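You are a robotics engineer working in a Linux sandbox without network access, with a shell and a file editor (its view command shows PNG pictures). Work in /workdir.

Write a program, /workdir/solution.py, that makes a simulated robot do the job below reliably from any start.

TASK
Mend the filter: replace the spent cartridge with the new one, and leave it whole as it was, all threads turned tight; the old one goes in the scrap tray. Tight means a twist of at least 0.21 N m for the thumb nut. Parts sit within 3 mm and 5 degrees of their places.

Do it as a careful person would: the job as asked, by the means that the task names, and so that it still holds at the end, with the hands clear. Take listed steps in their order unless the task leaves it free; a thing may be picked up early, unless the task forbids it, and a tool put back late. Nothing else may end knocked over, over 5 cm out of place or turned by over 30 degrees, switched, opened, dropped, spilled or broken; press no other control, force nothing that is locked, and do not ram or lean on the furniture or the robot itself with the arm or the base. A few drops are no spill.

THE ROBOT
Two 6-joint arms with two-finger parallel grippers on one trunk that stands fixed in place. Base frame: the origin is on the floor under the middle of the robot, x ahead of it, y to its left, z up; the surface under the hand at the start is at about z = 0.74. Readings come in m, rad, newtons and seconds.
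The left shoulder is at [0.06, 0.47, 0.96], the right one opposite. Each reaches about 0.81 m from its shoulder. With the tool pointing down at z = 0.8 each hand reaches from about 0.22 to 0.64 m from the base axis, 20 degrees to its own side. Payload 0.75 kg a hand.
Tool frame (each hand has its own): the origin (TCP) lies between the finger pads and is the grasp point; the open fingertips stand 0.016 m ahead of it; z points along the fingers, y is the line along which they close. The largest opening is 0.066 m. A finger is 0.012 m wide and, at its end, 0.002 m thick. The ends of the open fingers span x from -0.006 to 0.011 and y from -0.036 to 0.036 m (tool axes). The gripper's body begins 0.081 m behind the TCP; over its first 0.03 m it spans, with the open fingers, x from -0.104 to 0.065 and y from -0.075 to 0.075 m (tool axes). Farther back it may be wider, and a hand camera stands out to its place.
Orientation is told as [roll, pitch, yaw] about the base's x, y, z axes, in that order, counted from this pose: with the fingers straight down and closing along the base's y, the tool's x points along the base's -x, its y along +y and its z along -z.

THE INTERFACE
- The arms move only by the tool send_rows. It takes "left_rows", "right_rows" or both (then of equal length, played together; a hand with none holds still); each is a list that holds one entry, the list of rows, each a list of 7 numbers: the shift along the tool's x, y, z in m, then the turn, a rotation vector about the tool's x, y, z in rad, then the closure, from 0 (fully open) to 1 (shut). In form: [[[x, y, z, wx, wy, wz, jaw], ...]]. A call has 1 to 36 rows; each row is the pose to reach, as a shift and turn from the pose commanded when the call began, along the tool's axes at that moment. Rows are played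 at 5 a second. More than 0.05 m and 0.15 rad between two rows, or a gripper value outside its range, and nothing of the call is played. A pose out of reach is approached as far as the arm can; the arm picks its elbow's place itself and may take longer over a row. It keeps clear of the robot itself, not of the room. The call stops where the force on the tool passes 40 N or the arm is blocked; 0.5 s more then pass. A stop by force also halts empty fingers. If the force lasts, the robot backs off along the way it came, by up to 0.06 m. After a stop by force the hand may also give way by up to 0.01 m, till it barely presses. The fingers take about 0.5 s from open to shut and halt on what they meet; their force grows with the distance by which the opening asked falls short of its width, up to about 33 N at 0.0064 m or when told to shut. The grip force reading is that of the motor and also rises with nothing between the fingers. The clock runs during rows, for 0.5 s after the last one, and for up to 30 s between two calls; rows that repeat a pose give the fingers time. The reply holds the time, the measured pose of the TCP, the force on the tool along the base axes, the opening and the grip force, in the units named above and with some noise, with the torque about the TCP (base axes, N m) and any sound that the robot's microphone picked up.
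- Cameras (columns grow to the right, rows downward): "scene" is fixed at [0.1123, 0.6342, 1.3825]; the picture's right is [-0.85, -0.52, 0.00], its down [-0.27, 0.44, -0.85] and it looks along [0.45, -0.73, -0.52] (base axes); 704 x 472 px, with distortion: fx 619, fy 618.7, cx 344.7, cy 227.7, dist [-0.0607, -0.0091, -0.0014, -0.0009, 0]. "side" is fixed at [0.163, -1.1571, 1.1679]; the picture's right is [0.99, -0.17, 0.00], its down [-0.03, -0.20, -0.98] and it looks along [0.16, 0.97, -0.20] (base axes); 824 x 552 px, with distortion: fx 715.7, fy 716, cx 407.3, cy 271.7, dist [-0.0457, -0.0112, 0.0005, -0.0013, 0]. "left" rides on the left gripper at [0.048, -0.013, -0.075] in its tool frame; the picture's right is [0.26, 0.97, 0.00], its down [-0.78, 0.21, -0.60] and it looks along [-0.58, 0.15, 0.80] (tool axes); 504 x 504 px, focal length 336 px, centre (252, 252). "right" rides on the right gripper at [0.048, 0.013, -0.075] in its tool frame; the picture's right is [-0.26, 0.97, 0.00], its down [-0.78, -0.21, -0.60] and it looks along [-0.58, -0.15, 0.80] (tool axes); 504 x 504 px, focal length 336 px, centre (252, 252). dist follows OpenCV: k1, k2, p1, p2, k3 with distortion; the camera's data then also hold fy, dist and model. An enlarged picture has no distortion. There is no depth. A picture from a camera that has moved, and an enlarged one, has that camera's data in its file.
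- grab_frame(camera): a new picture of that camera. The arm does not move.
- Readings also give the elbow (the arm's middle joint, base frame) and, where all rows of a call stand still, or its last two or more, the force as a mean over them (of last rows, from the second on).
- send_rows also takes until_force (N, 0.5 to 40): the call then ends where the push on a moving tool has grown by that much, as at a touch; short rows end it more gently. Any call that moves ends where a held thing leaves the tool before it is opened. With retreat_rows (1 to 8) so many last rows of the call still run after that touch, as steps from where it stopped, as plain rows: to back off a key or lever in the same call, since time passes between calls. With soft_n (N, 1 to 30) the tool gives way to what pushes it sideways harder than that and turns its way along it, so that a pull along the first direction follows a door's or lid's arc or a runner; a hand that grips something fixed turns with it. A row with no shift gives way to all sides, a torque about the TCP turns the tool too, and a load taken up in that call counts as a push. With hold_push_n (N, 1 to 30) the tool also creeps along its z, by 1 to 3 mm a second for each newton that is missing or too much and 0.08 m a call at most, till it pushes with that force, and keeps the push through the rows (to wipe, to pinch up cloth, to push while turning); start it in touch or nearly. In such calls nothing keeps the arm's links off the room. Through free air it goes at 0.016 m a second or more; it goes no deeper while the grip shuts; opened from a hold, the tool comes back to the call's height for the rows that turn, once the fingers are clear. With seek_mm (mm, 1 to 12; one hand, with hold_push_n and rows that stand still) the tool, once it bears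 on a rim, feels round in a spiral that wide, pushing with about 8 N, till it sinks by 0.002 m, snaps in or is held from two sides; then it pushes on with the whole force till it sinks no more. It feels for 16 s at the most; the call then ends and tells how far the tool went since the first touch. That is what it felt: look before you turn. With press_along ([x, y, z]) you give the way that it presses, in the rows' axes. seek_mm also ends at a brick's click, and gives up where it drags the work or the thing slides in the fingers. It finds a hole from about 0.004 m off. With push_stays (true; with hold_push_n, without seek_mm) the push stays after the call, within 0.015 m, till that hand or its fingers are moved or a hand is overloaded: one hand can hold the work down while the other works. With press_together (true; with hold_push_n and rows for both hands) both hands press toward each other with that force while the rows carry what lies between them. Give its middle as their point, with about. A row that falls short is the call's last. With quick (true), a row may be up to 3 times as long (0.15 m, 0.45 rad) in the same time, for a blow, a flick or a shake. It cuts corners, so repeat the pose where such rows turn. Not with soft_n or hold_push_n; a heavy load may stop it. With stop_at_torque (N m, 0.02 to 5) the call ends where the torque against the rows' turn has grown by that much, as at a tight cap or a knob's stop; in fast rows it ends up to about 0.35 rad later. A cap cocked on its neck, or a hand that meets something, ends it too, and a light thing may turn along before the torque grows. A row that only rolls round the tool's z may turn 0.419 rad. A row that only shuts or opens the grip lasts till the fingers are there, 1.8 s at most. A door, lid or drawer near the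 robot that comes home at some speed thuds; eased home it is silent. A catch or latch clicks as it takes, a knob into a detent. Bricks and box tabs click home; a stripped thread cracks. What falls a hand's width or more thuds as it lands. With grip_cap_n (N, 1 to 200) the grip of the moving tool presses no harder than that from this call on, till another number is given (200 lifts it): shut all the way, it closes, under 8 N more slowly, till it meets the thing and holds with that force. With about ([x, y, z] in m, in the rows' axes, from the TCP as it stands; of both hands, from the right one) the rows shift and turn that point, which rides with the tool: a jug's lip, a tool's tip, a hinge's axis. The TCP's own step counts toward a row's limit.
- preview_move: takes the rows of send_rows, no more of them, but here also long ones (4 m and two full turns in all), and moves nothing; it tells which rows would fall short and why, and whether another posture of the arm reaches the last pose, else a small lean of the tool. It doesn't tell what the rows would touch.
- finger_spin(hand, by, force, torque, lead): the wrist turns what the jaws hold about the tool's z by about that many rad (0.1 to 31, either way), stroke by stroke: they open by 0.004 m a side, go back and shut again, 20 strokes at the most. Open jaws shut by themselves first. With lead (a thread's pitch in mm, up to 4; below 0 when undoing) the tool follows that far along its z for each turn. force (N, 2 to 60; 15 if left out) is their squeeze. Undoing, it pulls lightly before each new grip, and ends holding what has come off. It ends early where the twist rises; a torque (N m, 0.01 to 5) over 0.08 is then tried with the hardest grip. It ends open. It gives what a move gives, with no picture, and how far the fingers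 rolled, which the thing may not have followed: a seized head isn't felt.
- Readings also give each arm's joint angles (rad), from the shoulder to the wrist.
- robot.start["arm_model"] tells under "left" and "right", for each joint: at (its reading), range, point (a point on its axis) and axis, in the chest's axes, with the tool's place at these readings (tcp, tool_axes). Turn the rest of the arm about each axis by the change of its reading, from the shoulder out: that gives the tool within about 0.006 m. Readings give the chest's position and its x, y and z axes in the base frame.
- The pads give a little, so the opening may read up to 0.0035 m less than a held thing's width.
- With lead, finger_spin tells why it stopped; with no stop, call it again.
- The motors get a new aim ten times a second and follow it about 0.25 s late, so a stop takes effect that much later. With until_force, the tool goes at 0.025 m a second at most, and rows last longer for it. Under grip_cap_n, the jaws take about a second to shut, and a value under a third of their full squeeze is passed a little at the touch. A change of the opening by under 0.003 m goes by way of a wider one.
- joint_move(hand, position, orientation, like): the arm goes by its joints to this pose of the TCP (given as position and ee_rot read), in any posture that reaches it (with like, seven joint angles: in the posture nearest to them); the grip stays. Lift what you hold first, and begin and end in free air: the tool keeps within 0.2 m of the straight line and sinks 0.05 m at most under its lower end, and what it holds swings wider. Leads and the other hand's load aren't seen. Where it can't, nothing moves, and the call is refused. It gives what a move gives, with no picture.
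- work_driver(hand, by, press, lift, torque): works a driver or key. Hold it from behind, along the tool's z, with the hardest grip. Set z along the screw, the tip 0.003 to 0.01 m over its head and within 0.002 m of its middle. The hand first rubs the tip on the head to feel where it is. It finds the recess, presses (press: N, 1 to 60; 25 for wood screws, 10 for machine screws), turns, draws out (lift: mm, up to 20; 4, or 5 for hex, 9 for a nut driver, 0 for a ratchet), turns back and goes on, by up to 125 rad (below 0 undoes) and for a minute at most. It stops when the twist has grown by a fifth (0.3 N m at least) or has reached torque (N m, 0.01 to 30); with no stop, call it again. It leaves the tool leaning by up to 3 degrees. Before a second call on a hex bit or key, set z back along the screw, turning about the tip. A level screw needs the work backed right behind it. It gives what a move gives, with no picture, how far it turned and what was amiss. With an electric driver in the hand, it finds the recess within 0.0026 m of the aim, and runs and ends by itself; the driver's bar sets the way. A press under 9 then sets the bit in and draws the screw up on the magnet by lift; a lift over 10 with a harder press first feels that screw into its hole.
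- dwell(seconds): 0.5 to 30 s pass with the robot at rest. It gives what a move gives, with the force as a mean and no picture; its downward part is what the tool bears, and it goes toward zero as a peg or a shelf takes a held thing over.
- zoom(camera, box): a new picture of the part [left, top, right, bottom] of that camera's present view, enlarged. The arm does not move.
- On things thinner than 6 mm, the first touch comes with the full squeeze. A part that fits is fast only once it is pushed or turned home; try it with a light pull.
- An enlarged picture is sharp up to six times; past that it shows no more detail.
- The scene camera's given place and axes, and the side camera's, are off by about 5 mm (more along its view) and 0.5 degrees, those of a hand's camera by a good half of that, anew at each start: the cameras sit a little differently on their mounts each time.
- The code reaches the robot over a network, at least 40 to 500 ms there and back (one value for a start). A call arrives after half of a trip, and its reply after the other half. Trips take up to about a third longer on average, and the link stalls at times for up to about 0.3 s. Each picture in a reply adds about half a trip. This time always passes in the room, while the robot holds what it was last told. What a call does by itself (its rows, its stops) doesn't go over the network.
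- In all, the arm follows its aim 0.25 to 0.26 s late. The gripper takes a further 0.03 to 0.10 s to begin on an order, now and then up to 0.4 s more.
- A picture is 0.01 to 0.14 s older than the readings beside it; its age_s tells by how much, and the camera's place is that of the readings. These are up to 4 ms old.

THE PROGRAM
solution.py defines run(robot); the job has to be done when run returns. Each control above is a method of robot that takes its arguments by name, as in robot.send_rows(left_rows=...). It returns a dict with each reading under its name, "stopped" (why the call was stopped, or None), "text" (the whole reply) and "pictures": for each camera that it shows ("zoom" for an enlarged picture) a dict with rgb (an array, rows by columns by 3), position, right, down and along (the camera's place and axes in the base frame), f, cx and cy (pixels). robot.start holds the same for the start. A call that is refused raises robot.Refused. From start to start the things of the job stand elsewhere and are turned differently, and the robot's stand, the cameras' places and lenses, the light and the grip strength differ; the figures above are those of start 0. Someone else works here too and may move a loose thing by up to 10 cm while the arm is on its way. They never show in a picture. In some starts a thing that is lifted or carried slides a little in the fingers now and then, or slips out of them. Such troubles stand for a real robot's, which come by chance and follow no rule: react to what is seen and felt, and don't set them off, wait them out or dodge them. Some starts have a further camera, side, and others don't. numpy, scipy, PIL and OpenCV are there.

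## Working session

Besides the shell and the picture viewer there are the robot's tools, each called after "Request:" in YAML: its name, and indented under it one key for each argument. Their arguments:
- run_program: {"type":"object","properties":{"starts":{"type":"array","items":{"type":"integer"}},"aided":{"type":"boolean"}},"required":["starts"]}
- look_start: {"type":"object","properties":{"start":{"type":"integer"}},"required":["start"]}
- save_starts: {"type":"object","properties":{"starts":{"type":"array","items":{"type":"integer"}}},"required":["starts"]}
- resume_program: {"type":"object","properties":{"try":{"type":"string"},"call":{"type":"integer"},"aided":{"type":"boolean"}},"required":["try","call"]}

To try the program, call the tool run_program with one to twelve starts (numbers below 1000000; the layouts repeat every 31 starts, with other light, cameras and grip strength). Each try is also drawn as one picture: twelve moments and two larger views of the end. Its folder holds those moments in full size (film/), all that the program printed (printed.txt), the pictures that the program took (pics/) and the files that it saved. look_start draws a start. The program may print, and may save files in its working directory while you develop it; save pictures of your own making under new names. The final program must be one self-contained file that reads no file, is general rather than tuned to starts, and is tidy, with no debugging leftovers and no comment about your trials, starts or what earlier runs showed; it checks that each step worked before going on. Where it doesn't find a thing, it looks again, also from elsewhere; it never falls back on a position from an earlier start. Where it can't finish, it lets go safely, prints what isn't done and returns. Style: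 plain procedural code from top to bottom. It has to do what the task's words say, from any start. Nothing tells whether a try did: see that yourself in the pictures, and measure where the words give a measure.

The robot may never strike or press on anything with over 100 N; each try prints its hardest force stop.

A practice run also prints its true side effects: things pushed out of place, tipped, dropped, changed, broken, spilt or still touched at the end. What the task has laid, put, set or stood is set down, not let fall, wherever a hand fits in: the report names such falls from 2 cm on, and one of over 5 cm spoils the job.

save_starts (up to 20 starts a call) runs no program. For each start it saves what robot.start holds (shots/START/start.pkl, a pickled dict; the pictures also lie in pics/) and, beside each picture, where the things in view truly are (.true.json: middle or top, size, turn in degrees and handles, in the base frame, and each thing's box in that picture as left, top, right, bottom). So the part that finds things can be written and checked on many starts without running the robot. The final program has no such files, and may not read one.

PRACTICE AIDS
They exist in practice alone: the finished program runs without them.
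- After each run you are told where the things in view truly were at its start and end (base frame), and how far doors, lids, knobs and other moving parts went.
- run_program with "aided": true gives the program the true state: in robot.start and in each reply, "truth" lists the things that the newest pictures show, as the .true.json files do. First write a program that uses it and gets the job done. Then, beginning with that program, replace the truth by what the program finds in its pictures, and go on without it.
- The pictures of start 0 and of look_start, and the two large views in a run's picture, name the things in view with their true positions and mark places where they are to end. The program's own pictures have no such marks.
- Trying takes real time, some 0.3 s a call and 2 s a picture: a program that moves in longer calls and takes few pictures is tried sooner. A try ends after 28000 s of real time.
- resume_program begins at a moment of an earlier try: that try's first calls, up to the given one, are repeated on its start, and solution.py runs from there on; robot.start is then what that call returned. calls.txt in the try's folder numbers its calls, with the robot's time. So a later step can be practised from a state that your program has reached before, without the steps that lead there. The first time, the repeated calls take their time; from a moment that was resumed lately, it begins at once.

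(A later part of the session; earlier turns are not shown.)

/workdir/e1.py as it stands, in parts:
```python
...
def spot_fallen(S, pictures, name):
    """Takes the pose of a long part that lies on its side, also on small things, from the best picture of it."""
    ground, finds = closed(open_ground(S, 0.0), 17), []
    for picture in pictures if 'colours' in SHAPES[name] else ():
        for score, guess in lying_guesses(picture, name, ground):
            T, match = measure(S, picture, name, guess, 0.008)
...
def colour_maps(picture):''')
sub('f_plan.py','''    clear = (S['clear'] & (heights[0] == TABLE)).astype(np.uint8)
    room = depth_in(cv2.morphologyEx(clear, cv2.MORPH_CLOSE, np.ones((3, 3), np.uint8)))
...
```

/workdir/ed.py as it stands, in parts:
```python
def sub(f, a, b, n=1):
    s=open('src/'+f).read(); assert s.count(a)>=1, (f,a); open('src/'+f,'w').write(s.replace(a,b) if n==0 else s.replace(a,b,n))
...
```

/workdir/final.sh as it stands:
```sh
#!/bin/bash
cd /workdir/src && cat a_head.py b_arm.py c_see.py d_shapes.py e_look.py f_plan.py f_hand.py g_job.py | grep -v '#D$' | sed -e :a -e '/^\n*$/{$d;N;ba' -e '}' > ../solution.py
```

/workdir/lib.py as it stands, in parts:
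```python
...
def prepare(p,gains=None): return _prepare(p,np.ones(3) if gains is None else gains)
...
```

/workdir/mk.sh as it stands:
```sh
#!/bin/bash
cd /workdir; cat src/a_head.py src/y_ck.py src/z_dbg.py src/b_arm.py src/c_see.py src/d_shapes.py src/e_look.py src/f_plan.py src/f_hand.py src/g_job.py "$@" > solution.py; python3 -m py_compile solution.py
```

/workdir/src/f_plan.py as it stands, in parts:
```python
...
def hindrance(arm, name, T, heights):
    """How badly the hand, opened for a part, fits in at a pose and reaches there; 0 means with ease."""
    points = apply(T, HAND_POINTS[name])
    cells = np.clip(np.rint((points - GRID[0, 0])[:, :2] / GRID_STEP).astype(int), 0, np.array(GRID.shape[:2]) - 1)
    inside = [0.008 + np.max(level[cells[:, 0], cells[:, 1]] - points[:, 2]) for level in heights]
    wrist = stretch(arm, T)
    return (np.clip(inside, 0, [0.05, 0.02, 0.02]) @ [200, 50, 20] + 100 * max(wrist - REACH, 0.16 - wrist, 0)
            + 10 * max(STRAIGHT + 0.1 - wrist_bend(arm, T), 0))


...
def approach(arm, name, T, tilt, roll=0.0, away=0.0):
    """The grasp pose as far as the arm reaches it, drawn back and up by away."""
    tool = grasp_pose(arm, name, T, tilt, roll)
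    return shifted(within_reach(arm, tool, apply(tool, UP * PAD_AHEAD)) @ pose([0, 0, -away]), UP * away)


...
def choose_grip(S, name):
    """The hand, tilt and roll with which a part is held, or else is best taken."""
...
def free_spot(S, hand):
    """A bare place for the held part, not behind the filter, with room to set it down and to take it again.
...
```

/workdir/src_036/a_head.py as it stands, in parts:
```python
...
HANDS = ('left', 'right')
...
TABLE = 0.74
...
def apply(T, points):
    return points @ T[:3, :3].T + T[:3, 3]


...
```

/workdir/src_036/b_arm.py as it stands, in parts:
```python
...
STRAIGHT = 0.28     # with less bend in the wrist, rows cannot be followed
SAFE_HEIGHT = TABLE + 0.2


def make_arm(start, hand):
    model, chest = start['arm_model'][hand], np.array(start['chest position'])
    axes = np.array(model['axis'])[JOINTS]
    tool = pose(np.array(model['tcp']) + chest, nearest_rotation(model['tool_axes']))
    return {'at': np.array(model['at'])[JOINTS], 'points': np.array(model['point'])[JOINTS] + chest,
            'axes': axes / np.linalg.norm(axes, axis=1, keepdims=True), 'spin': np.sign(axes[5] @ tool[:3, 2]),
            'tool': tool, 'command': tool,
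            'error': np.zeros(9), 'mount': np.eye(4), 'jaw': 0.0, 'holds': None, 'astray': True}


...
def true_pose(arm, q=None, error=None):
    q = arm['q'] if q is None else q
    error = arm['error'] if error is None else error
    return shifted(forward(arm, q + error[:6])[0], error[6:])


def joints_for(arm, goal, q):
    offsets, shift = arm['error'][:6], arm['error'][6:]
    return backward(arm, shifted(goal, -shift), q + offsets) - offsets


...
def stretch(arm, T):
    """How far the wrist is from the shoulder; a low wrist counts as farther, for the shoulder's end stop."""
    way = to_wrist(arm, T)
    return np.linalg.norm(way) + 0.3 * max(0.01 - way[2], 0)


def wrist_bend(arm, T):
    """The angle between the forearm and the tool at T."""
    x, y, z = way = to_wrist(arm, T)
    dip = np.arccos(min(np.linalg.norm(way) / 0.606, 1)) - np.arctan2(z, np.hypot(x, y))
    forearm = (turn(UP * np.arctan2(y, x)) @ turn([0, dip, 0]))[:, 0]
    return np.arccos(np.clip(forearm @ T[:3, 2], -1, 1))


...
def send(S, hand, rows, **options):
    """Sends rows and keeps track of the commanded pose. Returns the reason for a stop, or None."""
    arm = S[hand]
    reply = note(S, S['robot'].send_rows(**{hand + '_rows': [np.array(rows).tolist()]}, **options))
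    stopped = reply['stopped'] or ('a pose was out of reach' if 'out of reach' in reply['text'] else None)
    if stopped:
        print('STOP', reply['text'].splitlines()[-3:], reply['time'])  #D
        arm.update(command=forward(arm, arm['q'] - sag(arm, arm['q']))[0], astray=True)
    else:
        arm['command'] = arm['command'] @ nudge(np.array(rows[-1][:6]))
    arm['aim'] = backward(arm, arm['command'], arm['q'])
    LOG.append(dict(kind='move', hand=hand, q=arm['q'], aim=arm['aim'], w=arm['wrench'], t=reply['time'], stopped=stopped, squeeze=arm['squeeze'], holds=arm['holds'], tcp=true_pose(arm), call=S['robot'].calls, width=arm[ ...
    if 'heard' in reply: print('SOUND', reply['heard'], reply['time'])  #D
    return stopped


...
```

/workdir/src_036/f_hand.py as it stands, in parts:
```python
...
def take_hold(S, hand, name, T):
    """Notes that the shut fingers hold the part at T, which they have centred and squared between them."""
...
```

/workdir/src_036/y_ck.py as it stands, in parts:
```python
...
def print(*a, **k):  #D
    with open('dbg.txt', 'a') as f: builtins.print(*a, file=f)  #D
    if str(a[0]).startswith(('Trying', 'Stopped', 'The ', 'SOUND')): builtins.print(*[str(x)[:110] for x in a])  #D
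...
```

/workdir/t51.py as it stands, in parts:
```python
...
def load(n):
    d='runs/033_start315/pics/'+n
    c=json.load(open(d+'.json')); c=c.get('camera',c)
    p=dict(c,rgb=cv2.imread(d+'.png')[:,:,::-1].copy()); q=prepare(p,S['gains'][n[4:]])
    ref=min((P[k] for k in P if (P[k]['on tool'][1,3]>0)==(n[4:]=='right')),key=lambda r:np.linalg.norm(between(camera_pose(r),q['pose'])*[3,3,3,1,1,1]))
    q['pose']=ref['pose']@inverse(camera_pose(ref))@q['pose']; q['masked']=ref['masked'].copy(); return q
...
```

```bash
cd /workdir; export OPENBLAS_NUM_THREADS=1; cat > e2.py <<'E'
from ed import *
sub('b_arm.py',''''holds': None, 'astray': True}''',''''holds': None, 'astray': True, 'knocks': []}''')
sub('b_arm.py','''SAFE_HEIGHT = TABLE + 0.2
''','''SAFE_HEIGHT = TABLE + 0.2
BODY = np.array([-0.02, 0.0, -0.12])    # middle of the gripper's body, in the tool's frame
''')
sub('b_arm.py','''astray=True)
    else:
''','''astray=True)
        if 'force on the tool' in stopped:
            arm['knocks'].append(apply(true_pose(arm), BODY))
    else:
''')
sub('f_plan.py','''    """How badly the hand, opened for a part, fits in at a pose and reaches there; 0 means with ease."""
''','''    """How badly the hand, opened for a part, fits in at a pose and reaches there; 0 means with ease.

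    Near where the hand has once run into something it fits in badly, and after twice not at all.
    """
''')
sub('f_plan.py','''    wrist = stretch(arm, T)
    return (np.clip''','''    knocks = sum(np.linalg.norm(apply(T, BODY) - knock) < 0.11 for knock in arm['knocks'])
    wrist = stretch(arm, T)
    return (np.clip''')
sub('f_plan.py','''wrist_bend(arm, T), 0))''','''wrist_bend(arm, T), 0) + 5 * knocks)''')
E
python3 e2.py; cat > t65.py <<'E'
from lib import *
import lib,builtins
cases=pickle.load(open('cases2.pkl','rb'))
L=pickle.load(open('runs/036_start325/log.pkl','rb'))
K=[e['tcp'] for e in L if e.get('kind')=='move' and e['stopped'] and 'force' in e['stopped']]
for c in cases:
    if c['run'][:3]!='036' or c['name']!='new': continue
    S=c['S']; P=[]
    for h in HANDS: S[h]['knocks']=[]
    for p0 in c['pics']:
        p=prepare(p0,S['gains']['right' if p0['on tool'][1,3]>0 else 'left']); p['pose']=p0['pose']; p['masked']=p0['masked']; P.append(p)
    keep=lib.print; lib.print=lambda *a,**k: None
    spot_fallen(S,P,'new'); lib.print=builtins.print
    for k in range(3 if c['n']==68 else 1):
        try:
            hand,tilt,roll=choose_grip(S,'new'); T=approach(S[hand],'new',S['at']['new'],tilt,roll); print(c['run'],k,'tcp',T[:3,3],'z',T[:3,2],'body',apply(T,BODY))
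            S[hand]['knocks'].append(apply(K[0] if k==0 else approach(S[hand],'new',S['at']['new'],tilt,roll,0.025),BODY))
        except Unfinished as e: print(e)
    if c['n']==51 and '325' in c['run']:
        S['left']['q']=np.array([1.214,0.605,1.058,-0.569,1.1,0.956]); 
        hand,tilt,roll=choose_grip(S,'new'); arm=S[hand]; arm['knocks']=[]; tool=approach(arm,'new',S['at']['new'],tilt,roll); arm['q']=joints_for(arm,tool,arm['q']); take_hold(S,hand,'new',S['at']['new']); free_spot(S,hand)
E
python3 t65.py
```

```text
Traceback (most recent call last):
  File "/workdir/t65.py", line 12, in <module>
    keep=lib.print; lib.print=lambda *a,**k: None
         ^^^^^^^^^
AttributeError: module 'lib' has no attribute 'print'. Did you mean: 'ring'?
```

```bash
cd /workdir; export OPENBLAS_NUM_THREADS=1; sed -i 's/keep=lib.print; //' t65.py; python3 t65.py
```

```text
grip new left cost 4.77 tilt 2.10 roll 0.75 lean 1.50 [-92.9, -44.6, 26.3]
036_start325 0 tcp [ 0.367 -0.033  0.774] z [ 0.529 -0.197 -0.825] body [ 0.318 -0.015  0.884]
grip new left cost 4.77 tilt 2.10 roll 0.75 lean 1.50 [-92.9, -44.6, 26.3]
spot new [-119.8, 140.8, 0.0] margins [11.2, 124.6, 496.2, 134.8, 64.9, 248.2, 43.1, 50.9, 248.0] merit 0.002 roll 0.8 trouble 0.00
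grip new left cost 2.66 tilt 1.11 roll 0.11 lean 1.56 [-93.7, 576.6, 25.5]
036_start325 0 tcp [0.371 0.609 0.772] z [-0.381 -0.211 -0.9  ] body [0.432 0.643 0.872]
grip new left cost 4.59 tilt 2.16 roll 0.11 lean 1.56 [-93.7, 576.6, 25.5]
036_start325 1 tcp [0.364 0.606 0.772] z [ 0.494  0.274 -0.825] body [0.32  0.581 0.882]
grip new left cost 7.66 tilt 1.11 roll 0.11 lean 1.56 [-93.7, 576.6, 25.5]
036_start325 2 tcp [0.371 0.609 0.772] z [-0.381 -0.211 -0.9  ] body [0.432 0.643 0.872]
grip new left cost 3.57 tilt 1.17 roll 1.51 lean 1.47 [9.7, 362.1, 27.6]
036_start66 0 tcp [0.49  0.458 0.777] z [-0.077 -0.285 -0.955] body [0.504 0.511 0.886]
grip new left cost 3.12 tilt 1.02 roll -1.88 lean 1.47 [6.4, 364.0, 32.3]
036_start66 0 tcp [0.472 0.407 0.781] z [ 0.124  0.417 -0.9  ] body [0.452 0.34  0.881]
```

```bash
cd /workdir; export OPENBLAS_NUM_THREADS=1; for s in 313 317 324 328 331; do echo "== $s"; grep -E "^  (on|undo|seated nut) " runs/036_start$s/dbg.txt | awk '{gsub(/[\[\],]/,""); printf "%s:%s ", $1, ($1=="seated"?$5:$4)} END{print ""}'; grep -c "tight q7" runs/036_start$s/dbg.txt; done; ./mk.sh; python3 lint.py | grep -v "{'name'}" | tail -3; python3 mock.py 3 slip:new 2>&1 | tail -4
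```

```text
== 313
undo:158.5 undo:161.0 undo:160.6 undo:163.3 undo:158.2 undo:161.2 undo:166.5 on:163.4 on:163.7 on:161.0 on:161.8 on:157.7 on:158.4 on:163.0 on:160.0 seated:135.5 
13
== 317
undo:164.1 undo:163.3 undo:163.8 undo:163.6 undo:160.3 undo:164.5 undo:162.1 on:161.2 on:156.3 on:158.8 on:158.4 on:161.9 on:161.2 on:153.2 on:162.2 seated:135.6 
12
== 324
undo:161.4 undo:157.5 undo:158.6 undo:158.5 undo:159.0 undo:162.3 undo:163.4 on: on: on:161.8 on:158.9 on:157.6 on:153.5 on:161.4 on:159.1 on:158.3 on:157.8 seated:135.1 
9
== 328
undo:159.5 undo:160.5 undo:161.4 undo:162.7 undo:163.3 undo:163.6 undo:164.0 on:162.0 on:159.1 on:159.6 on:158.0 on:158.3 on:158.2 on:157.3 on:159.3 seated:135.4 
11
== 331
undo:160.9 undo:161.6 undo:162.4 undo:163.3 undo:164.1 undo:164.3 undo:164.2 on:160.6 on:160.8 on:160.9 on:159.0 on:158.7 on:159.2 on:158.6 on:159.8 seated:135.2 
12
unused top restore
print unused {'k'}
long [(100, 133), (107, 126), (108, 155), (113, 132), (123, 186), (127, 238), (135, 151), (138, 141), (301, 293), (611, 148), (886, 127), (947, 143), (977, 138), (1270, 176), (1315, 351), (1357, 143), (1452, 140), (1470, 116), (1559, 180), (1576, 118), (1588, 198), (1770, 175)]
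Trying again: the held thing left the tool
The thumb nut was tightened with 0.35 N m.
end t 489 {'base': [0.0, 0.0, 0.0], 'new': [-0.0, 0.0, 30.0], 'tray': [-10.0, -215.0, 0.0], 'spent': [-10.0, -215.0, 2.0], 'bell': [-0.0, 0.0, 30.0], 'nut': [0.0, 0.0, 134.0]}
```

Request:
run_program:
  starts: [66,325,332,333,334,335,336,337,338,339,89,90]
  aided: true

```text
start 66: the program ran to its end; ended at 624 s after 318 calls; force stops 0; side effects: none; picture: runs/037_start66/film.png
truly, at the start (base frame, m): new cartridge middle [0.478, 0.342, 0.787], turned 87.0 degrees; filter bell middle [0.483, 0.07, 0.822], turned -90.0 degrees; thumb nut middle [0.483, 0.07, 0.884], turned -90.0 degrees; spent cartridge middle [0.483, 0.07, 0.817], turned -90.0 degrees; scrap top [0.473, -0.145, 0.744], turned -90.0 degrees; scrap tray middle [0.473, -0.145, 0.754], turned -90.0 degrees; plunger knob middle [0.403, 0.425, 0.752], turned -90.0 degrees; locking collar middle [0.498, 0.425, 0.751], turned -90.0 degrees; plunger knob middle [0.403, 0.52, 0.752], turned -90.0 degrees; spout middle [0.602, 0.437, 0.787], turned -90.0 degrees; locking collar middle [0.498, 0.52, 0.751], turned -90.0 degrees; spout middle [0.602, 0.493, 0.787], turned -90.0 degrees
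truly, at the end (base frame, m): new cartridge middle [0.483, 0.07, 0.817], turned 60.0 degrees; filter bell middle [0.484, 0.069, 0.822], turned -91.0 degrees; thumb nut middle [0.483, 0.07, 0.884], turned 130.0 degrees; spent cartridge middle [0.479, -0.139, 0.791], turned -104.0 degrees; scrap top [0.473, -0.145, 0.744], turned -90.0 degrees; plunger knob middle [0.403, 0.425, 0.752], turned -90.0 degrees; locking collar middle [0.498, 0.425, 0.751], turned -90.0 degrees; cane sugar box middle [0.398, -0.512, 0.755], turned 3.0 degrees; plunger knob middle [0.403, 0.52, 0.752], turned -90.0 degrees; scrap tray middle [0.473, -0.145, 0.754], turned -90.0 degrees; shipping label middle [0.581, -0.492, 0.815], turned -90.0 degrees; locking collar middle [0.498, 0.52, 0.751], turned -90.0 degrees; spout middle [0.602, 0.437, 0.787], turned -90.0 degrees; drip coffee box middle [0.398, -0.607, 0.761], turned -2.0 degrees; spout middle [0.602, 0.493, 0.787], turned -90.0 degrees; label feeder middle [0.614, -0.492, 0.777], turned -90.0 degrees
Trying again: stopped in row 9 (left hand): the held thing left the tool; the commanded pose is now the measured one
The thumb nut was tightened with 0.35 N m.

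start 325: the program ran to its end; ended at 563 s after 310 calls; force stops 0; side effects: none; picture: runs/037_start325/film.png
truly, at the start (base frame, m): new cartridge middle [0.316, -0.026, 0.787], turned 99.0 degrees; filter bell middle [0.433, 0.02, 0.822], turned -90.0 degrees; thumb nut middle [0.433, 0.02, 0.884], turned -90.0 degrees; spent cartridge middle [0.433, 0.02, 0.817], turned -90.0 degrees; scrap top [0.423, -0.195, 0.744], turned -90.0 degrees; scrap tray middle [0.423, -0.195, 0.754], turned -90.0 degrees; plunger knob middle [0.353, 0.375, 0.752], turned -90.0 degrees; locking collar middle [0.448, 0.375, 0.751], turned -90.0 degrees; leaflet middle [0.65, -0.043, 0.873], turned -88.0 degrees; spout middle [0.552, 0.387, 0.787], turned -90.0 degrees; plunger knob middle [0.353, 0.47, 0.752], turned -90.0 degrees
truly, at the end (base frame, m): new cartridge middle [0.434, 0.02, 0.817], turned 112.0 degrees; filter bell middle [0.433, 0.02, 0.822], turned -96.0 degrees; thumb nut middle [0.433, 0.02, 0.884], turned 126.0 degrees; spent cartridge middle [0.424, -0.188, 0.791], turned -106.0 degrees; scrap top [0.423, -0.195, 0.744], turned -90.0 degrees; plunger knob middle [0.353, 0.375, 0.752], turned -90.0 degrees; locking collar middle [0.448, 0.375, 0.751], turned -90.0 degrees; plunger knob middle [0.353, 0.47, 0.752], turned -90.0 degrees; scrap tray middle [0.423, -0.195, 0.754], turned -90.0 degrees; locking collar middle [0.448, 0.47, 0.751], turned -90.0 degrees; spout middle [0.552, 0.387, 0.787], turned -90.0 degrees; spout middle [0.552, 0.443, 0.787], turned -90.0 degrees; cane sugar box middle [0.348, -0.562, 0.755], turned 3.0 degrees; shipping label middle [0.531, -0.542, 0.815], turned -90.0 degrees; spout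 holder middle [0.578, 0.415, 0.752], turned -90.0 degrees; label feeder middle [0.564, -0.542, 0.777], turned -90.0 degrees
The thumb nut was tightened with 0.39 N m.

start 332: the program ran to its end; ended at 547 s after 300 calls; force stops 0; side effects: none; picture: runs/037_start332/film.png
truly, at the start (base frame, m): new cartridge middle [0.378, 0.058, 0.787], turned 73.0 degrees; filter bell middle [0.483, 0.07, 0.822], turned -90.0 degrees; thumb nut middle [0.483, 0.07, 0.884], turned -90.0 degrees; spent cartridge middle [0.483, 0.07, 0.817], turned -90.0 degrees; scrap top [0.473, -0.145, 0.744], turned -90.0 degrees; plunger knob middle [0.403, 0.425, 0.752], turned -90.0 degrees; scrap tray middle [0.473, -0.145, 0.754], turned -90.0 degrees; locking collar middle [0.498, 0.425, 0.751], turned -90.0 degrees; plunger knob middle [0.403, 0.52, 0.752], turned -90.0 degrees; spout middle [0.602, 0.437, 0.787], turned -90.0 degrees; locking collar middle [0.498, 0.52, 0.751], turned -90.0 degrees
truly, at the end (base frame, m): new cartridge middle [0.483, 0.07, 0.817], turned 81.0 degrees; filter bell middle [0.484, 0.07, 0.822], turned -90.0 degrees; thumb nut middle [0.483, 0.07, 0.884], turned 137.0 degrees; spent cartridge middle [0.481, -0.141, 0.791], turned -104.0 degrees; scrap top [0.473, -0.145, 0.744], turned -90.0 degrees; plunger knob middle [0.403, 0.425, 0.752], turned -90.0 degrees; locking collar middle [0.498, 0.425, 0.751], turned -90.0 degrees; plunger knob middle [0.403, 0.52, 0.752], turned -90.0 degrees; cane sugar box middle [0.398, -0.512, 0.755], turned 3.0 degrees; scrap tray middle [0.473, -0.145, 0.754], turned -90.0 degrees; locking collar middle [0.498, 0.52, 0.751], turned -90.0 degrees; shipping label middle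 [0.581, -0.492, 0.815], turned -90.0 degrees; spout middle [0.602, 0.437, 0.787], turned -90.0 degrees; drip coffee box middle [0.398, -0.607, 0.761], turned -2.0 degrees; spout middle [0.602, 0.493, 0.787], turned -90.0 degrees; label feeder middle [0.614, -0.492, 0.777], turned -90.0 degrees
The thumb nut was tightened with 0.35 N m.

start 333: the program ran to its end; ended at 568 s after 286 calls; force stops 0; side effects: none; picture: runs/037_start333/film.png
truly, at the start (base frame, m): new cartridge middle [0.454, 0.131, 0.787], turned -180.0 degrees; filter bell middle [0.433, -0.03, 0.822], turned -90.0 degrees; thumb nut middle [0.433, -0.03, 0.884], turned -90.0 degrees; spent cartridge middle [0.433, -0.03, 0.817], turned -90.0 degrees; scrap top [0.423, -0.245, 0.744], turned -90.0 degrees; plunger knob middle [0.353, 0.325, 0.752], turned -90.0 degrees; locking collar middle [0.448, 0.325, 0.751], turned -90.0 degrees; scrap tray middle [0.423, -0.245, 0.754], turned -90.0 degrees; spout middle [0.552, 0.337, 0.787], turned -90.0 degrees; leaflet middle [0.682, 0.01, 0.873], turned -104.0 degrees; plunger knob middle [0.353, 0.42, 0.752], turned -90.0 degrees; locking collar middle [0.448, 0.42, 0.751], turned -90.0 degrees; spout middle [0.552, 0.393, 0.787], turned -90.0 degrees
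truly, at the end (base frame, m): new cartridge middle [0.433, -0.03, 0.817], turned 166.0 degrees; filter bell middle [0.434, -0.03, 0.822], turned -89.0 degrees; thumb nut middle [0.433, -0.03, 0.884], turned 134.0 degrees; spent cartridge middle [0.424, -0.246, 0.791], turned -108.0 degrees; scrap top [0.423, -0.245, 0.744], turned -90.0 degrees; plunger knob middle [0.353, 0.325, 0.752], turned -90.0 degrees; plunger knob middle [0.353, 0.42, 0.752], turned -90.0 degrees; locking collar middle [0.448, 0.325, 0.751], turned -90.0 degrees; scrap tray middle [0.423, -0.245, 0.754], turned -90.0 degrees; spout middle [0.552, 0.337, 0.787], turned -90.0 degrees; spout middle [0.552, 0.393, 0.787], turned -90.0 degrees; spout holder middle [0.578, 0.365, 0.752], turned -90.0 degrees; shipping label middle [0.531, -0.592, 0.815], turned -90.0 degrees; cane sugar box middle [0.348, -0.612, 0.755], turned 3.0 degrees; label feeder middle [0.564, -0.592, 0.777], turned -90.0 degrees
The thumb nut was tightened with 0.40 N m.

start 334: the program ran to its end; ended at 578 s after 285 calls; force stops 0; side effects: none; picture: runs/037_start334/film.png
truly, at the start (base frame, m): new cartridge middle [0.338, 0.181, 0.787], turned -112.0 degrees; filter bell middle [0.383, -0.08, 0.822], turned -90.0 degrees; thumb nut middle [0.383, -0.08, 0.884], turned -90.0 degrees; spent cartridge middle [0.383, -0.08, 0.817], turned -90.0 degrees; scrap top [0.373, -0.295, 0.744], turned -90.0 degrees; scrap tray middle [0.373, -0.295, 0.754], turned -90.0 degrees; plunger knob middle [0.303, 0.275, 0.752], turned -90.0 degrees; locking collar middle [0.398, 0.275, 0.751], turned -90.0 degrees; spout middle [0.502, 0.287, 0.787], turned -90.0 degrees
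truly, at the end (base frame, m): new cartridge middle [0.383, -0.079, 0.817], turned -90.0 degrees; filter bell middle [0.384, -0.079, 0.822], turned -89.0 degrees; thumb nut middle [0.383, -0.08, 0.884], turned 132.0 degrees; spent cartridge middle [0.373, -0.295, 0.791], turned -112.0 degrees; scrap top [0.373, -0.295, 0.744], turned -90.0 degrees; plunger knob middle [0.303, 0.37, 0.752], turned -90.0 degrees; plunger knob middle [0.303, 0.275, 0.752], turned -90.0 degrees; locking collar middle [0.398, 0.37, 0.751], turned -90.0 degrees; locking collar middle [0.398, 0.275, 0.751], turned -90.0 degrees; scrap tray middle [0.373, -0.295, 0.754], turned -90.0 degrees; spout middle [0.502, 0.343, 0.787], turned -90.0 degrees; spout middle [0.502, 0.287, 0.787], turned -90.0 degrees; spout holder middle [0.528, 0.315, 0.752], turned -90.0 degrees; shipping label middle [0.481, -0.642, 0.815], turned -90.0 degrees; cane sugar box middle [0.298, -0.662, 0.755], turned 3.0 degrees
The thumb nut was tightened with 0.42 N m.

start 335: the program ran to its end; ended at 640 s after 318 calls; force stops 0; side effects: none; picture: runs/037_start335/film.png
truly, at the start (base frame, m): new cartridge middle [0.327, 0.166, 0.787], turned -62.0 degrees; filter bell middle [0.433, 0.02, 0.822], turned -90.0 degrees; thumb nut middle [0.433, 0.02, 0.884], turned -90.0 degrees; spent cartridge middle [0.433, 0.02, 0.817], turned -90.0 degrees; scrap top [0.423, -0.195, 0.744], turned -90.0 degrees; scrap tray middle [0.423, -0.195, 0.754], turned -90.0 degrees; plunger knob middle [0.353, 0.375, 0.752], turned -90.0 degrees; locking collar middle [0.448, 0.375, 0.751], turned -90.0 degrees; spout middle [0.552, 0.387, 0.787], turned -90.0 degrees; leaflet middle [0.635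, -0.054, 0.873], turned -81.0 degrees; plunger knob middle [0.353, 0.47, 0.752], turned -90.0 degrees; spout middle [0.552, 0.443, 0.787], turned -90.0 degrees; locking collar middle [0.448, 0.47, 0.751], turned -90.0 degrees; spout holder middle [0.578, 0.415, 0.752], turned -90.0 degrees
truly, at the end (base frame, m): new cartridge middle [0.433, 0.019, 0.817], turned -63.0 degrees; filter bell middle [0.434, 0.019, 0.822], turned -91.0 degrees; thumb nut middle [0.433, 0.02, 0.884], turned 127.0 degrees; spent cartridge middle [0.424, -0.191, 0.791], turned -105.0 degrees; scrap top [0.423, -0.195, 0.744], turned -90.0 degrees; plunger knob middle [0.353, 0.375, 0.752], turned -90.0 degrees; locking collar middle [0.448, 0.375, 0.751], turned -90.0 degrees; plunger knob middle [0.353, 0.47, 0.752], turned -90.0 degrees; scrap tray middle [0.423, -0.195, 0.754], turned -90.0 degrees; locking collar middle [0.448, 0.47, 0.751], turned -90.0 degrees; spout middle [0.552, 0.387, 0.787], turned -90.0 degrees; spout middle [0.552, 0.443, 0.787], turned -90.0 degrees; cane sugar box middle [0.348, -0.562, 0.755], turned 3.0 degrees; shipping label middle [0.531, -0.542, 0.815], turned -90.0 degrees; spout holder middle [0.578, 0.415, 0.752], turned -90.0 degrees; label feeder middle [0.564, -0.542, 0.777], turned -90.0 degrees
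The thumb nut was tightened with 0.34 N m.

start 336: the program ran to its end; ended at 523 s after 291 calls; force stops 0; side effects: none; picture: runs/037_start336/film.png
truly, at the start (base frame, m): new cartridge middle [0.334, 0.268, 0.787], turned -102.0 degrees; filter bell middle [0.433, 0.07, 0.822], turned -90.0 degrees; thumb nut middle [0.433, 0.07, 0.884], turned -90.0 degrees; spent cartridge middle [0.433, 0.07, 0.817], turned -90.0 degrees; scrap top [0.423, -0.145, 0.744], turned -90.0 degrees; scrap tray middle [0.423, -0.145, 0.754], turned -90.0 degrees; plunger knob middle [0.353, 0.425, 0.752], turned -90.0 degrees
truly, at the end (base frame, m): new cartridge middle [0.433, 0.07, 0.817], turned -111.0 degrees; filter bell middle [0.433, 0.07, 0.822], turned -92.0 degrees; thumb nut middle [0.433, 0.07, 0.884], turned 131.0 degrees; spent cartridge middle [0.427, -0.14, 0.791], turned -104.0 degrees; scrap top [0.423, -0.145, 0.744], turned -90.0 degrees; plunger knob middle [0.353, 0.425, 0.752], turned -90.0 degrees; locking collar middle [0.448, 0.425, 0.751], turned -90.0 degrees; cane sugar box middle [0.348, -0.512, 0.755], turned 3.0 degrees; plunger knob middle [0.353, 0.52, 0.752], turned -90.0 degrees; shipping label middle [0.531, -0.492, 0.815], turned -90.0 degrees; spout middle [0.552, 0.437, 0.787], turned -90.0 degrees; scrap tray middle [0.423, -0.145, 0.754], turned -90.0 degrees; locking collar middle [0.448, 0.52, 0.751], turned -90.0 degrees; spout middle [0.552, 0.493, 0.787], turned -90.0 degrees; label feeder middle [0.564, -0.492, 0.777], turned -90.0 degrees; drip coffee box middle [0.348, -0.607, 0.761], turned -2.0 degrees
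The thumb nut was tightened with 0.37 N m.

start 337: the program ran to its end; ended at 542 s after 300 calls; force stops 0; side effects: none; picture: runs/037_start337/film.png
truly, at the start (base frame, m): new cartridge middle [0.286, 0.105, 0.787], turned -8.0 degrees; filter bell middle [0.433, 0.02, 0.822], turned -90.0 degrees; thumb nut middle [0.433, 0.02, 0.884], turned -90.0 degrees; spent cartridge middle [0.433, 0.02, 0.817], turned -90.0 degrees; scrap top [0.423, -0.195, 0.744], turned -90.0 degrees; plunger knob middle [0.353, 0.375, 0.752], turned -90.0 degrees; locking collar middle [0.448, 0.375, 0.751], turned -90.0 degrees; scrap tray middle [0.423, -0.195, 0.754], turned -90.0 degrees; leaflet middle [0.661, 0.044, 0.873], turned -90.0 degrees; spout middle [0.552, 0.387, 0.787], turned -90.0 degrees; plunger knob middle [0.353, 0.47, 0.752], turned -90.0 degrees
truly, at the end (base frame, m): new cartridge middle [0.433, 0.02, 0.817], turned 1.0 degrees; filter bell middle [0.434, 0.02, 0.822], turned -90.0 degrees; thumb nut middle [0.433, 0.02, 0.884], turned 129.0 degrees; spent cartridge middle [0.428, -0.19, 0.791], turned -105.0 degrees; scrap top [0.423, -0.195, 0.744], turned -90.0 degrees; plunger knob middle [0.353, 0.375, 0.752], turned -90.0 degrees; locking collar middle [0.448, 0.375, 0.751], turned -90.0 degrees; plunger knob middle [0.353, 0.47, 0.752], turned -90.0 degrees; scrap tray middle [0.423, -0.195, 0.754], turned -90.0 degrees; spout middle [0.552, 0.387, 0.787], turned -90.0 degrees; locking collar middle [0.448, 0.47, 0.751], turned -90.0 degrees; cane sugar box middle [0.348, -0.562, 0.755], turned 3.0 degrees; shipping label middle [0.531, -0.542, 0.815], turned -90.0 degrees; spout middle [0.552, 0.443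, 0.787], turned -90.0 degrees; spout holder middle [0.578, 0.415, 0.752], turned -90.0 degrees; label feeder middle [0.564, -0.542, 0.777], turned -90.0 degrees
The thumb nut was tightened with 0.38 N m.

start 338: the program ran to its end; ended at 604 s after 331 calls; force stops 0; side effects: none; picture: runs/037_start338/film.png
truly, at the start (base frame, m): new cartridge middle [0.333, 0.226, 0.787], turned 100.0 degrees; filter bell middle [0.433, 0.02, 0.822], turned -90.0 degrees; thumb nut middle [0.433, 0.02, 0.884], turned -90.0 degrees; spent cartridge middle [0.433, 0.02, 0.817], turned -90.0 degrees; scrap top [0.423, -0.195, 0.744], turned -90.0 degrees; scrap tray middle [0.423, -0.195, 0.754], turned -90.0 degrees; plunger knob middle [0.353, 0.375, 0.752], turned -90.0 degrees; locking collar middle [0.448, 0.375, 0.751], turned -90.0 degrees
truly, at the end (base frame, m): new cartridge middle [0.432, 0.02, 0.817], turned 93.0 degrees; filter bell middle [0.433, 0.02, 0.822], turned -78.0 degrees; thumb nut middle [0.433, 0.02, 0.884], turned 124.0 degrees; spent cartridge middle [0.426, -0.193, 0.791], turned -107.0 degrees; scrap top [0.423, -0.195, 0.744], turned -90.0 degrees; plunger knob middle [0.353, 0.375, 0.752], turned -90.0 degrees; locking collar middle [0.448, 0.375, 0.751], turned -90.0 degrees; plunger knob middle [0.353, 0.47, 0.752], turned -90.0 degrees; scrap tray middle [0.423, -0.195, 0.754], turned -90.0 degrees; locking collar middle [0.448, 0.47, 0.751], turned -90.0 degrees; spout middle [0.552, 0.387, 0.787], turned -90.0 degrees; spout middle [0.552, 0.443, 0.787], turned -90.0 degrees; cane sugar box middle [0.348, -0.562, 0.755], turned 3.0 degrees; shipping label middle [0.531, -0.542, 0.815], turned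 -90.0 degrees; spout holder middle [0.578, 0.415, 0.752], turned -90.0 degrees; label feeder middle [0.564, -0.542, 0.777], turned -90.0 degrees
The thumb nut was tightened with 0.42 N m.

start 339: the program ran to its end; ended at 564 s after 322 calls; force stops 0; side effects: none; picture: runs/037_start339/film.png
truly, at the start (base frame, m): new cartridge middle [0.521, 0.143, 0.787], turned -150.0 degrees; filter bell middle [0.433, -0.03, 0.822], turned -90.0 degrees; thumb nut middle [0.433, -0.03, 0.884], turned -90.0 degrees; spent cartridge middle [0.433, -0.03, 0.817], turned -90.0 degrees; scrap top [0.423, -0.245, 0.744], turned -90.0 degrees; scrap tray middle [0.423, -0.245, 0.754], turned -90.0 degrees; plunger knob middle [0.353, 0.325, 0.752], turned -90.0 degrees; locking collar middle [0.448, 0.325, 0.751], turned -90.0 degrees
truly, at the end (base frame, m): new cartridge middle [0.433, -0.03, 0.817], turned -168.0 degrees; filter bell middle [0.434, -0.03, 0.822], turned -85.0 degrees; thumb nut middle [0.433, -0.03, 0.884], turned 134.0 degrees; spent cartridge middle [0.424, -0.245, 0.791], turned -109.0 degrees; scrap top [0.423, -0.245, 0.744], turned -90.0 degrees; plunger knob middle [0.353, 0.325, 0.752], turned -90.0 degrees; plunger knob middle [0.353, 0.42, 0.752], turned -90.0 degrees; locking collar middle [0.448, 0.325, 0.751], turned -90.0 degrees; scrap tray middle [0.423, -0.245, 0.754], turned -90.0 degrees; locking collar middle [0.448, 0.42, 0.751], turned -90.0 degrees; spout middle [0.552, 0.337, 0.787], turned -90.0 degrees; spout middle [0.552, 0.393, 0.787], turned -90.0 degrees; spout holder middle [0.578, 0.365, 0.752], turned -90.0 degrees; cane sugar box middle [0.348, -0.612, 0.755], turned 3.0 degrees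; shipping label middle [0.531, -0.592, 0.815], turned -90.0 degrees; label feeder middle [0.564, -0.592, 0.777], turned -90.0 degrees
Trying again: the filter bell is not where it was
The thumb nut was tightened with 0.40 N m.

start 89: the program ran to its end; ended at 612 s after 306 calls; force stops 0; side effects: none; picture: runs/037_start89/film.png
truly, at the start (base frame, m): new cartridge middle [0.286, 0.105, 0.787], turned -8.0 degrees; filter bell middle [0.433, 0.02, 0.822], turned -90.0 degrees; thumb nut middle [0.433, 0.02, 0.884], turned -90.0 degrees; spent cartridge middle [0.433, 0.02, 0.817], turned -90.0 degrees; scrap top [0.423, -0.195, 0.744], turned -90.0 degrees; scrap tray middle [0.423, -0.195, 0.754], turned -90.0 degrees; plunger knob middle [0.353, 0.375, 0.752], turned -90.0 degrees; leaflet middle [0.661, 0.043, 0.873], turned -90.0 degrees; locking collar middle [0.448, 0.375, 0.751], turned -90.0 degrees; spout middle [0.552, 0.387, 0.787], turned -90.0 degrees
truly, at the end (base frame, m): new cartridge middle [0.433, 0.02, 0.817], turned 4.0 degrees; filter bell middle [0.433, 0.02, 0.822], turned -95.0 degrees; thumb nut middle [0.433, 0.02, 0.884], turned 127.0 degrees; spent cartridge middle [0.431, -0.194, 0.791], turned -107.0 degrees; scrap top [0.423, -0.195, 0.744], turned -90.0 degrees; plunger knob middle [0.353, 0.375, 0.752], turned -90.0 degrees; locking collar middle [0.448, 0.375, 0.751], turned -90.0 degrees; plunger knob middle [0.353, 0.47, 0.752], turned -90.0 degrees; scrap tray middle [0.423, -0.195, 0.754], turned -90.0 degrees; locking collar middle [0.448, 0.47, 0.751], turned -90.0 degrees; spout middle [0.552, 0.387, 0.787], turned -90.0 degrees; spout middle [0.552, 0.443, 0.787], turned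 -90.0 degrees; cane sugar box middle [0.348, -0.562, 0.755], turned 3.0 degrees; shipping label middle [0.531, -0.542, 0.815], turned -90.0 degrees; spout holder middle [0.578, 0.415, 0.752], turned -90.0 degrees; label feeder middle [0.564, -0.542, 0.777], turned -90.0 degrees
Trying again: the filter bell is not where it was
The thumb nut was tightened with 0.35 N m.

start 90: the program ran to its end; ended at 571 s after 319 calls; force stops 0; side effects: none; picture: runs/037_start90/film.png
truly, at the start (base frame, m): new cartridge middle [0.333, 0.226, 0.787], turned 100.0 degrees; filter bell middle [0.433, 0.02, 0.822], turned -90.0 degrees; thumb nut middle [0.433, 0.02, 0.884], turned -90.0 degrees; spent cartridge middle [0.433, 0.02, 0.817], turned -90.0 degrees; scrap top [0.423, -0.195, 0.744], turned -90.0 degrees; scrap tray middle [0.423, -0.195, 0.754], turned -90.0 degrees; plunger knob middle [0.353, 0.375, 0.752], turned -90.0 degrees
truly, at the end (base frame, m): new cartridge middle [0.433, 0.019, 0.817], turned 92.0 degrees; filter bell middle [0.433, 0.02, 0.822], turned -92.0 degrees; thumb nut middle [0.433, 0.02, 0.884], turned 126.0 degrees; spent cartridge middle [0.429, -0.19, 0.791], turned -106.0 degrees; scrap top [0.423, -0.195, 0.744], turned -90.0 degrees; plunger knob middle [0.353, 0.375, 0.752], turned -90.0 degrees; locking collar middle [0.448, 0.375, 0.751], turned -90.0 degrees; plunger knob middle [0.353, 0.47, 0.752], turned -90.0 degrees; scrap tray middle [0.423, -0.195, 0.754], turned -90.0 degrees; locking collar middle [0.448, 0.47, 0.751], turned -90.0 degrees; spout middle [0.552, 0.387, 0.787], turned -90.0 degrees; cane sugar box middle [0.348, -0.562, 0.755], turned 3.0 degrees; spout middle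 [0.552, 0.443, 0.787], turned -90.0 degrees; shipping label middle [0.531, -0.542, 0.815], turned -90.0 degrees; spout holder middle [0.578, 0.415, 0.752], turned -90.0 degrees; label feeder middle [0.564, -0.542, 0.777], turned -90.0 degrees
The thumb nut was tightened with 0.34 N m.
```

```bash
cd /workdir; export OPENBLAS_NUM_THREADS=1; ./final.sh; python3 lint.py | grep -v "{'name'}"; wc -l solution.py; grep -n -i -E "#D|pickle|open\(|truth|debug|trial|start [0-9]|LOG" solution.py; diff final_032.py solution.py; cp solution.py final_038.py; rm -rf src_038; cp -r src src_038
```

```text
long []
1742 solution.py
717:    return cv2.morphologyEx(cells.astype(np.uint8), cv2.MORPH_CLOSE, disc) > 0
102a103
> BODY = np.array([-0.02, 0.0, -0.12])    # middle of the gripper's body, in the tool's frame
112c113
<             'error': np.zeros(9), 'mount': np.eye(4), 'jaw': 0.0, 'holds': None, 'astray': True}
---
>             'error': np.zeros(9), 'mount': np.eye(4), 'jaw': 0.0, 'holds': None, 'astray': True, 'knocks': []}
246a248,249
>         if 'force on the tool' in stopped:
>             arm['knocks'].append(apply(true_pose(arm), BODY))
710a714,719
> def closed(cells, size):
>     """A set of cells with its holes filled that are narrower than size cells."""
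>     disc = cv2.getStructuringElement(cv2.MORPH_ELLIPSE, (size, size))
>     return cv2.morphologyEx(cells.astype(np.uint8), cv2.MORPH_CLOSE, disc) > 0
> 
> 
948c957
<     least_score, least_match = {'tray': (0.75, 0.3), 'nut': (0.8, 0.42)}.get(name, (0.5, 0.47))
---
>     least_score, least_match = {'tray': (0.75, 0.3), 'nut': (0.85, 0.42)}.get(name, (0.5, 0.47))
964,965c973,975
<     core = apply(inverse(S['at']['base']) @ T, column(0, SHAPES[name]['height']))
<     radius, _, top = np.array(SHAPES['base']['solids'][0]) + SHAPES[name]['radius'] - 0.012
---
>     girth = SHAPES[name]['radius']
>     core = apply(inverse(S['at']['base']) @ T, column(girth, SHAPES[name]['height'] - girth))
>     radius, _, top = np.array(SHAPES['base']['solids'][0]) + girth - 0.012
969a980,990
> def lying_guesses(picture, name, ground):
>     """The poses of a long part on its side that best suit the colours, a few for each place, with their scores."""
>     guesses = [(score, place, yaw) for yaw in np.arange(16) * np.pi / 8
>                for place, score in candidates(picture, lying_patches(name, yaw), ground)]
>     kept = []
>     for score, place, yaw in sorted(guesses, key=lambda guess: -guess[0]):
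>         if sum(gap(place, middle(name, T)) < 0.06 for _, T in kept) < 4:
>             kept.append((score, resting(name, place, np.pi / 2, yaw)))
>     return kept[:12]
> 
> 
971,972c992,993
<     """Takes the pose of a long part that lies on its side from the picture that shows it best."""
<     ground, finds = open_ground(S, 0.0), []
---
>     """Takes the pose of a long part that lies on its side, also on small things, from the best picture of it."""
>     ground, finds = closed(open_ground(S, 0.0), 17), []
974,976c995
<         guesses = [(score, resting(name, place, np.pi / 2, yaw)) for yaw in np.arange(16) * np.pi / 8
<                    for place, score in candidates(picture, lying_patches(name, yaw), ground, 2)]
<         for score, guess in sorted(guesses, key=lambda guess: -guess[0])[:8]:
---
>         for score, guess in lying_guesses(picture, name, ground):
987c1006,1009
<     """How much each cell looks like bare table; glare counts as such only in front of the white leaflet."""
---
>     """How much each cell looks like bare table, or -1 where it is unseen or too far off to be placed well.
> 
>     Glare counts as table only in front of the white leaflet.
>     """
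989,990c1011,1013
<     return np.where(GRID[..., 0] < S['at']['base'][0, 3] + BEHIND,
<                     on_grid(picture, maps['table'], 0, -1.0), on_grid(picture, maps['green'], 0, -1.0))
---
>     shares = np.where(GRID[..., 0] < S['at']['base'][0, 3] + BEHIND,
>                       on_grid(picture, maps['table'], 0, -1.0), on_grid(picture, maps['green'], 0, -1.0))
>     return np.where(distances(picture['pose'][:3, 3]) < 0.5, shares, -1.0)
1041a1065
> ASIDE = 0.55            # no part is put farther to the side, where the hand would hang over unknown ground
1084c1108,1111
<     """How badly the hand, opened for a part, fits in at a pose and reaches there; 0 means with ease."""
---
>     """How badly the hand, opened for a part, fits in at a pose and reaches there; 0 means with ease.
> 
>     Near where the hand has once run into something it fits in badly, and after twice not at all.
>     """
1087a1115
>     knocks = sum(np.linalg.norm(apply(T, BODY) - knock) < 0.11 for knock in arm['knocks'])
1090c1118
<             + 10 * max(STRAIGHT + 0.1 - wrist_bend(arm, T), 0))
---
>             + 10 * max(STRAIGHT + 0.1 - wrist_bend(arm, T), 0) + 5 * knocks)
1203,1204c1231
<     clear = (S['clear'] & (heights[0] == TABLE)).astype(np.uint8)
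<     room = depth_in(cv2.morphologyEx(clear, cv2.MORPH_CLOSE, np.ones((3, 3), np.uint8)))
---
>     room = depth_in(closed(S['clear'] & (heights[0] == TABLE), 3) & (np.abs(GRID[..., 1]) < ASIDE))
1402a1430
> LOWEST_GRIP = 0.138     # a lower nut is gripped as if its foot were here, to keep the fingertips off the bell
1415c1443
<     for height in (SEAT['nut'] + 0.035, SEAT['nut'] + 0.003):
---
>     for height in (SEAT['nut'] + 0.035, LOWEST_GRIP):
1424c1452
<     goal = turning_pose(S, hand, np.clip(S['nut height'], SEAT['nut'], THREAD_TOP))
---
>     goal = turning_pose(S, hand, np.clip(S['nut height'], LOWEST_GRIP, THREAD_TOP))
1464c1492
<     """Turns the nut on in small steps. Returns the greatest twist felt, less the wrist's friction."""
---
>     """Grips anew and turns the nut on in small steps. Returns the greatest twist, less the wrist's friction."""
1466,1467c1494
<     if arm['spin'] * arm['aim'][5] > 1.2:
<         regrip(S, hand, 0.0)
---
>     regrip(S, hand, 0.0)
```

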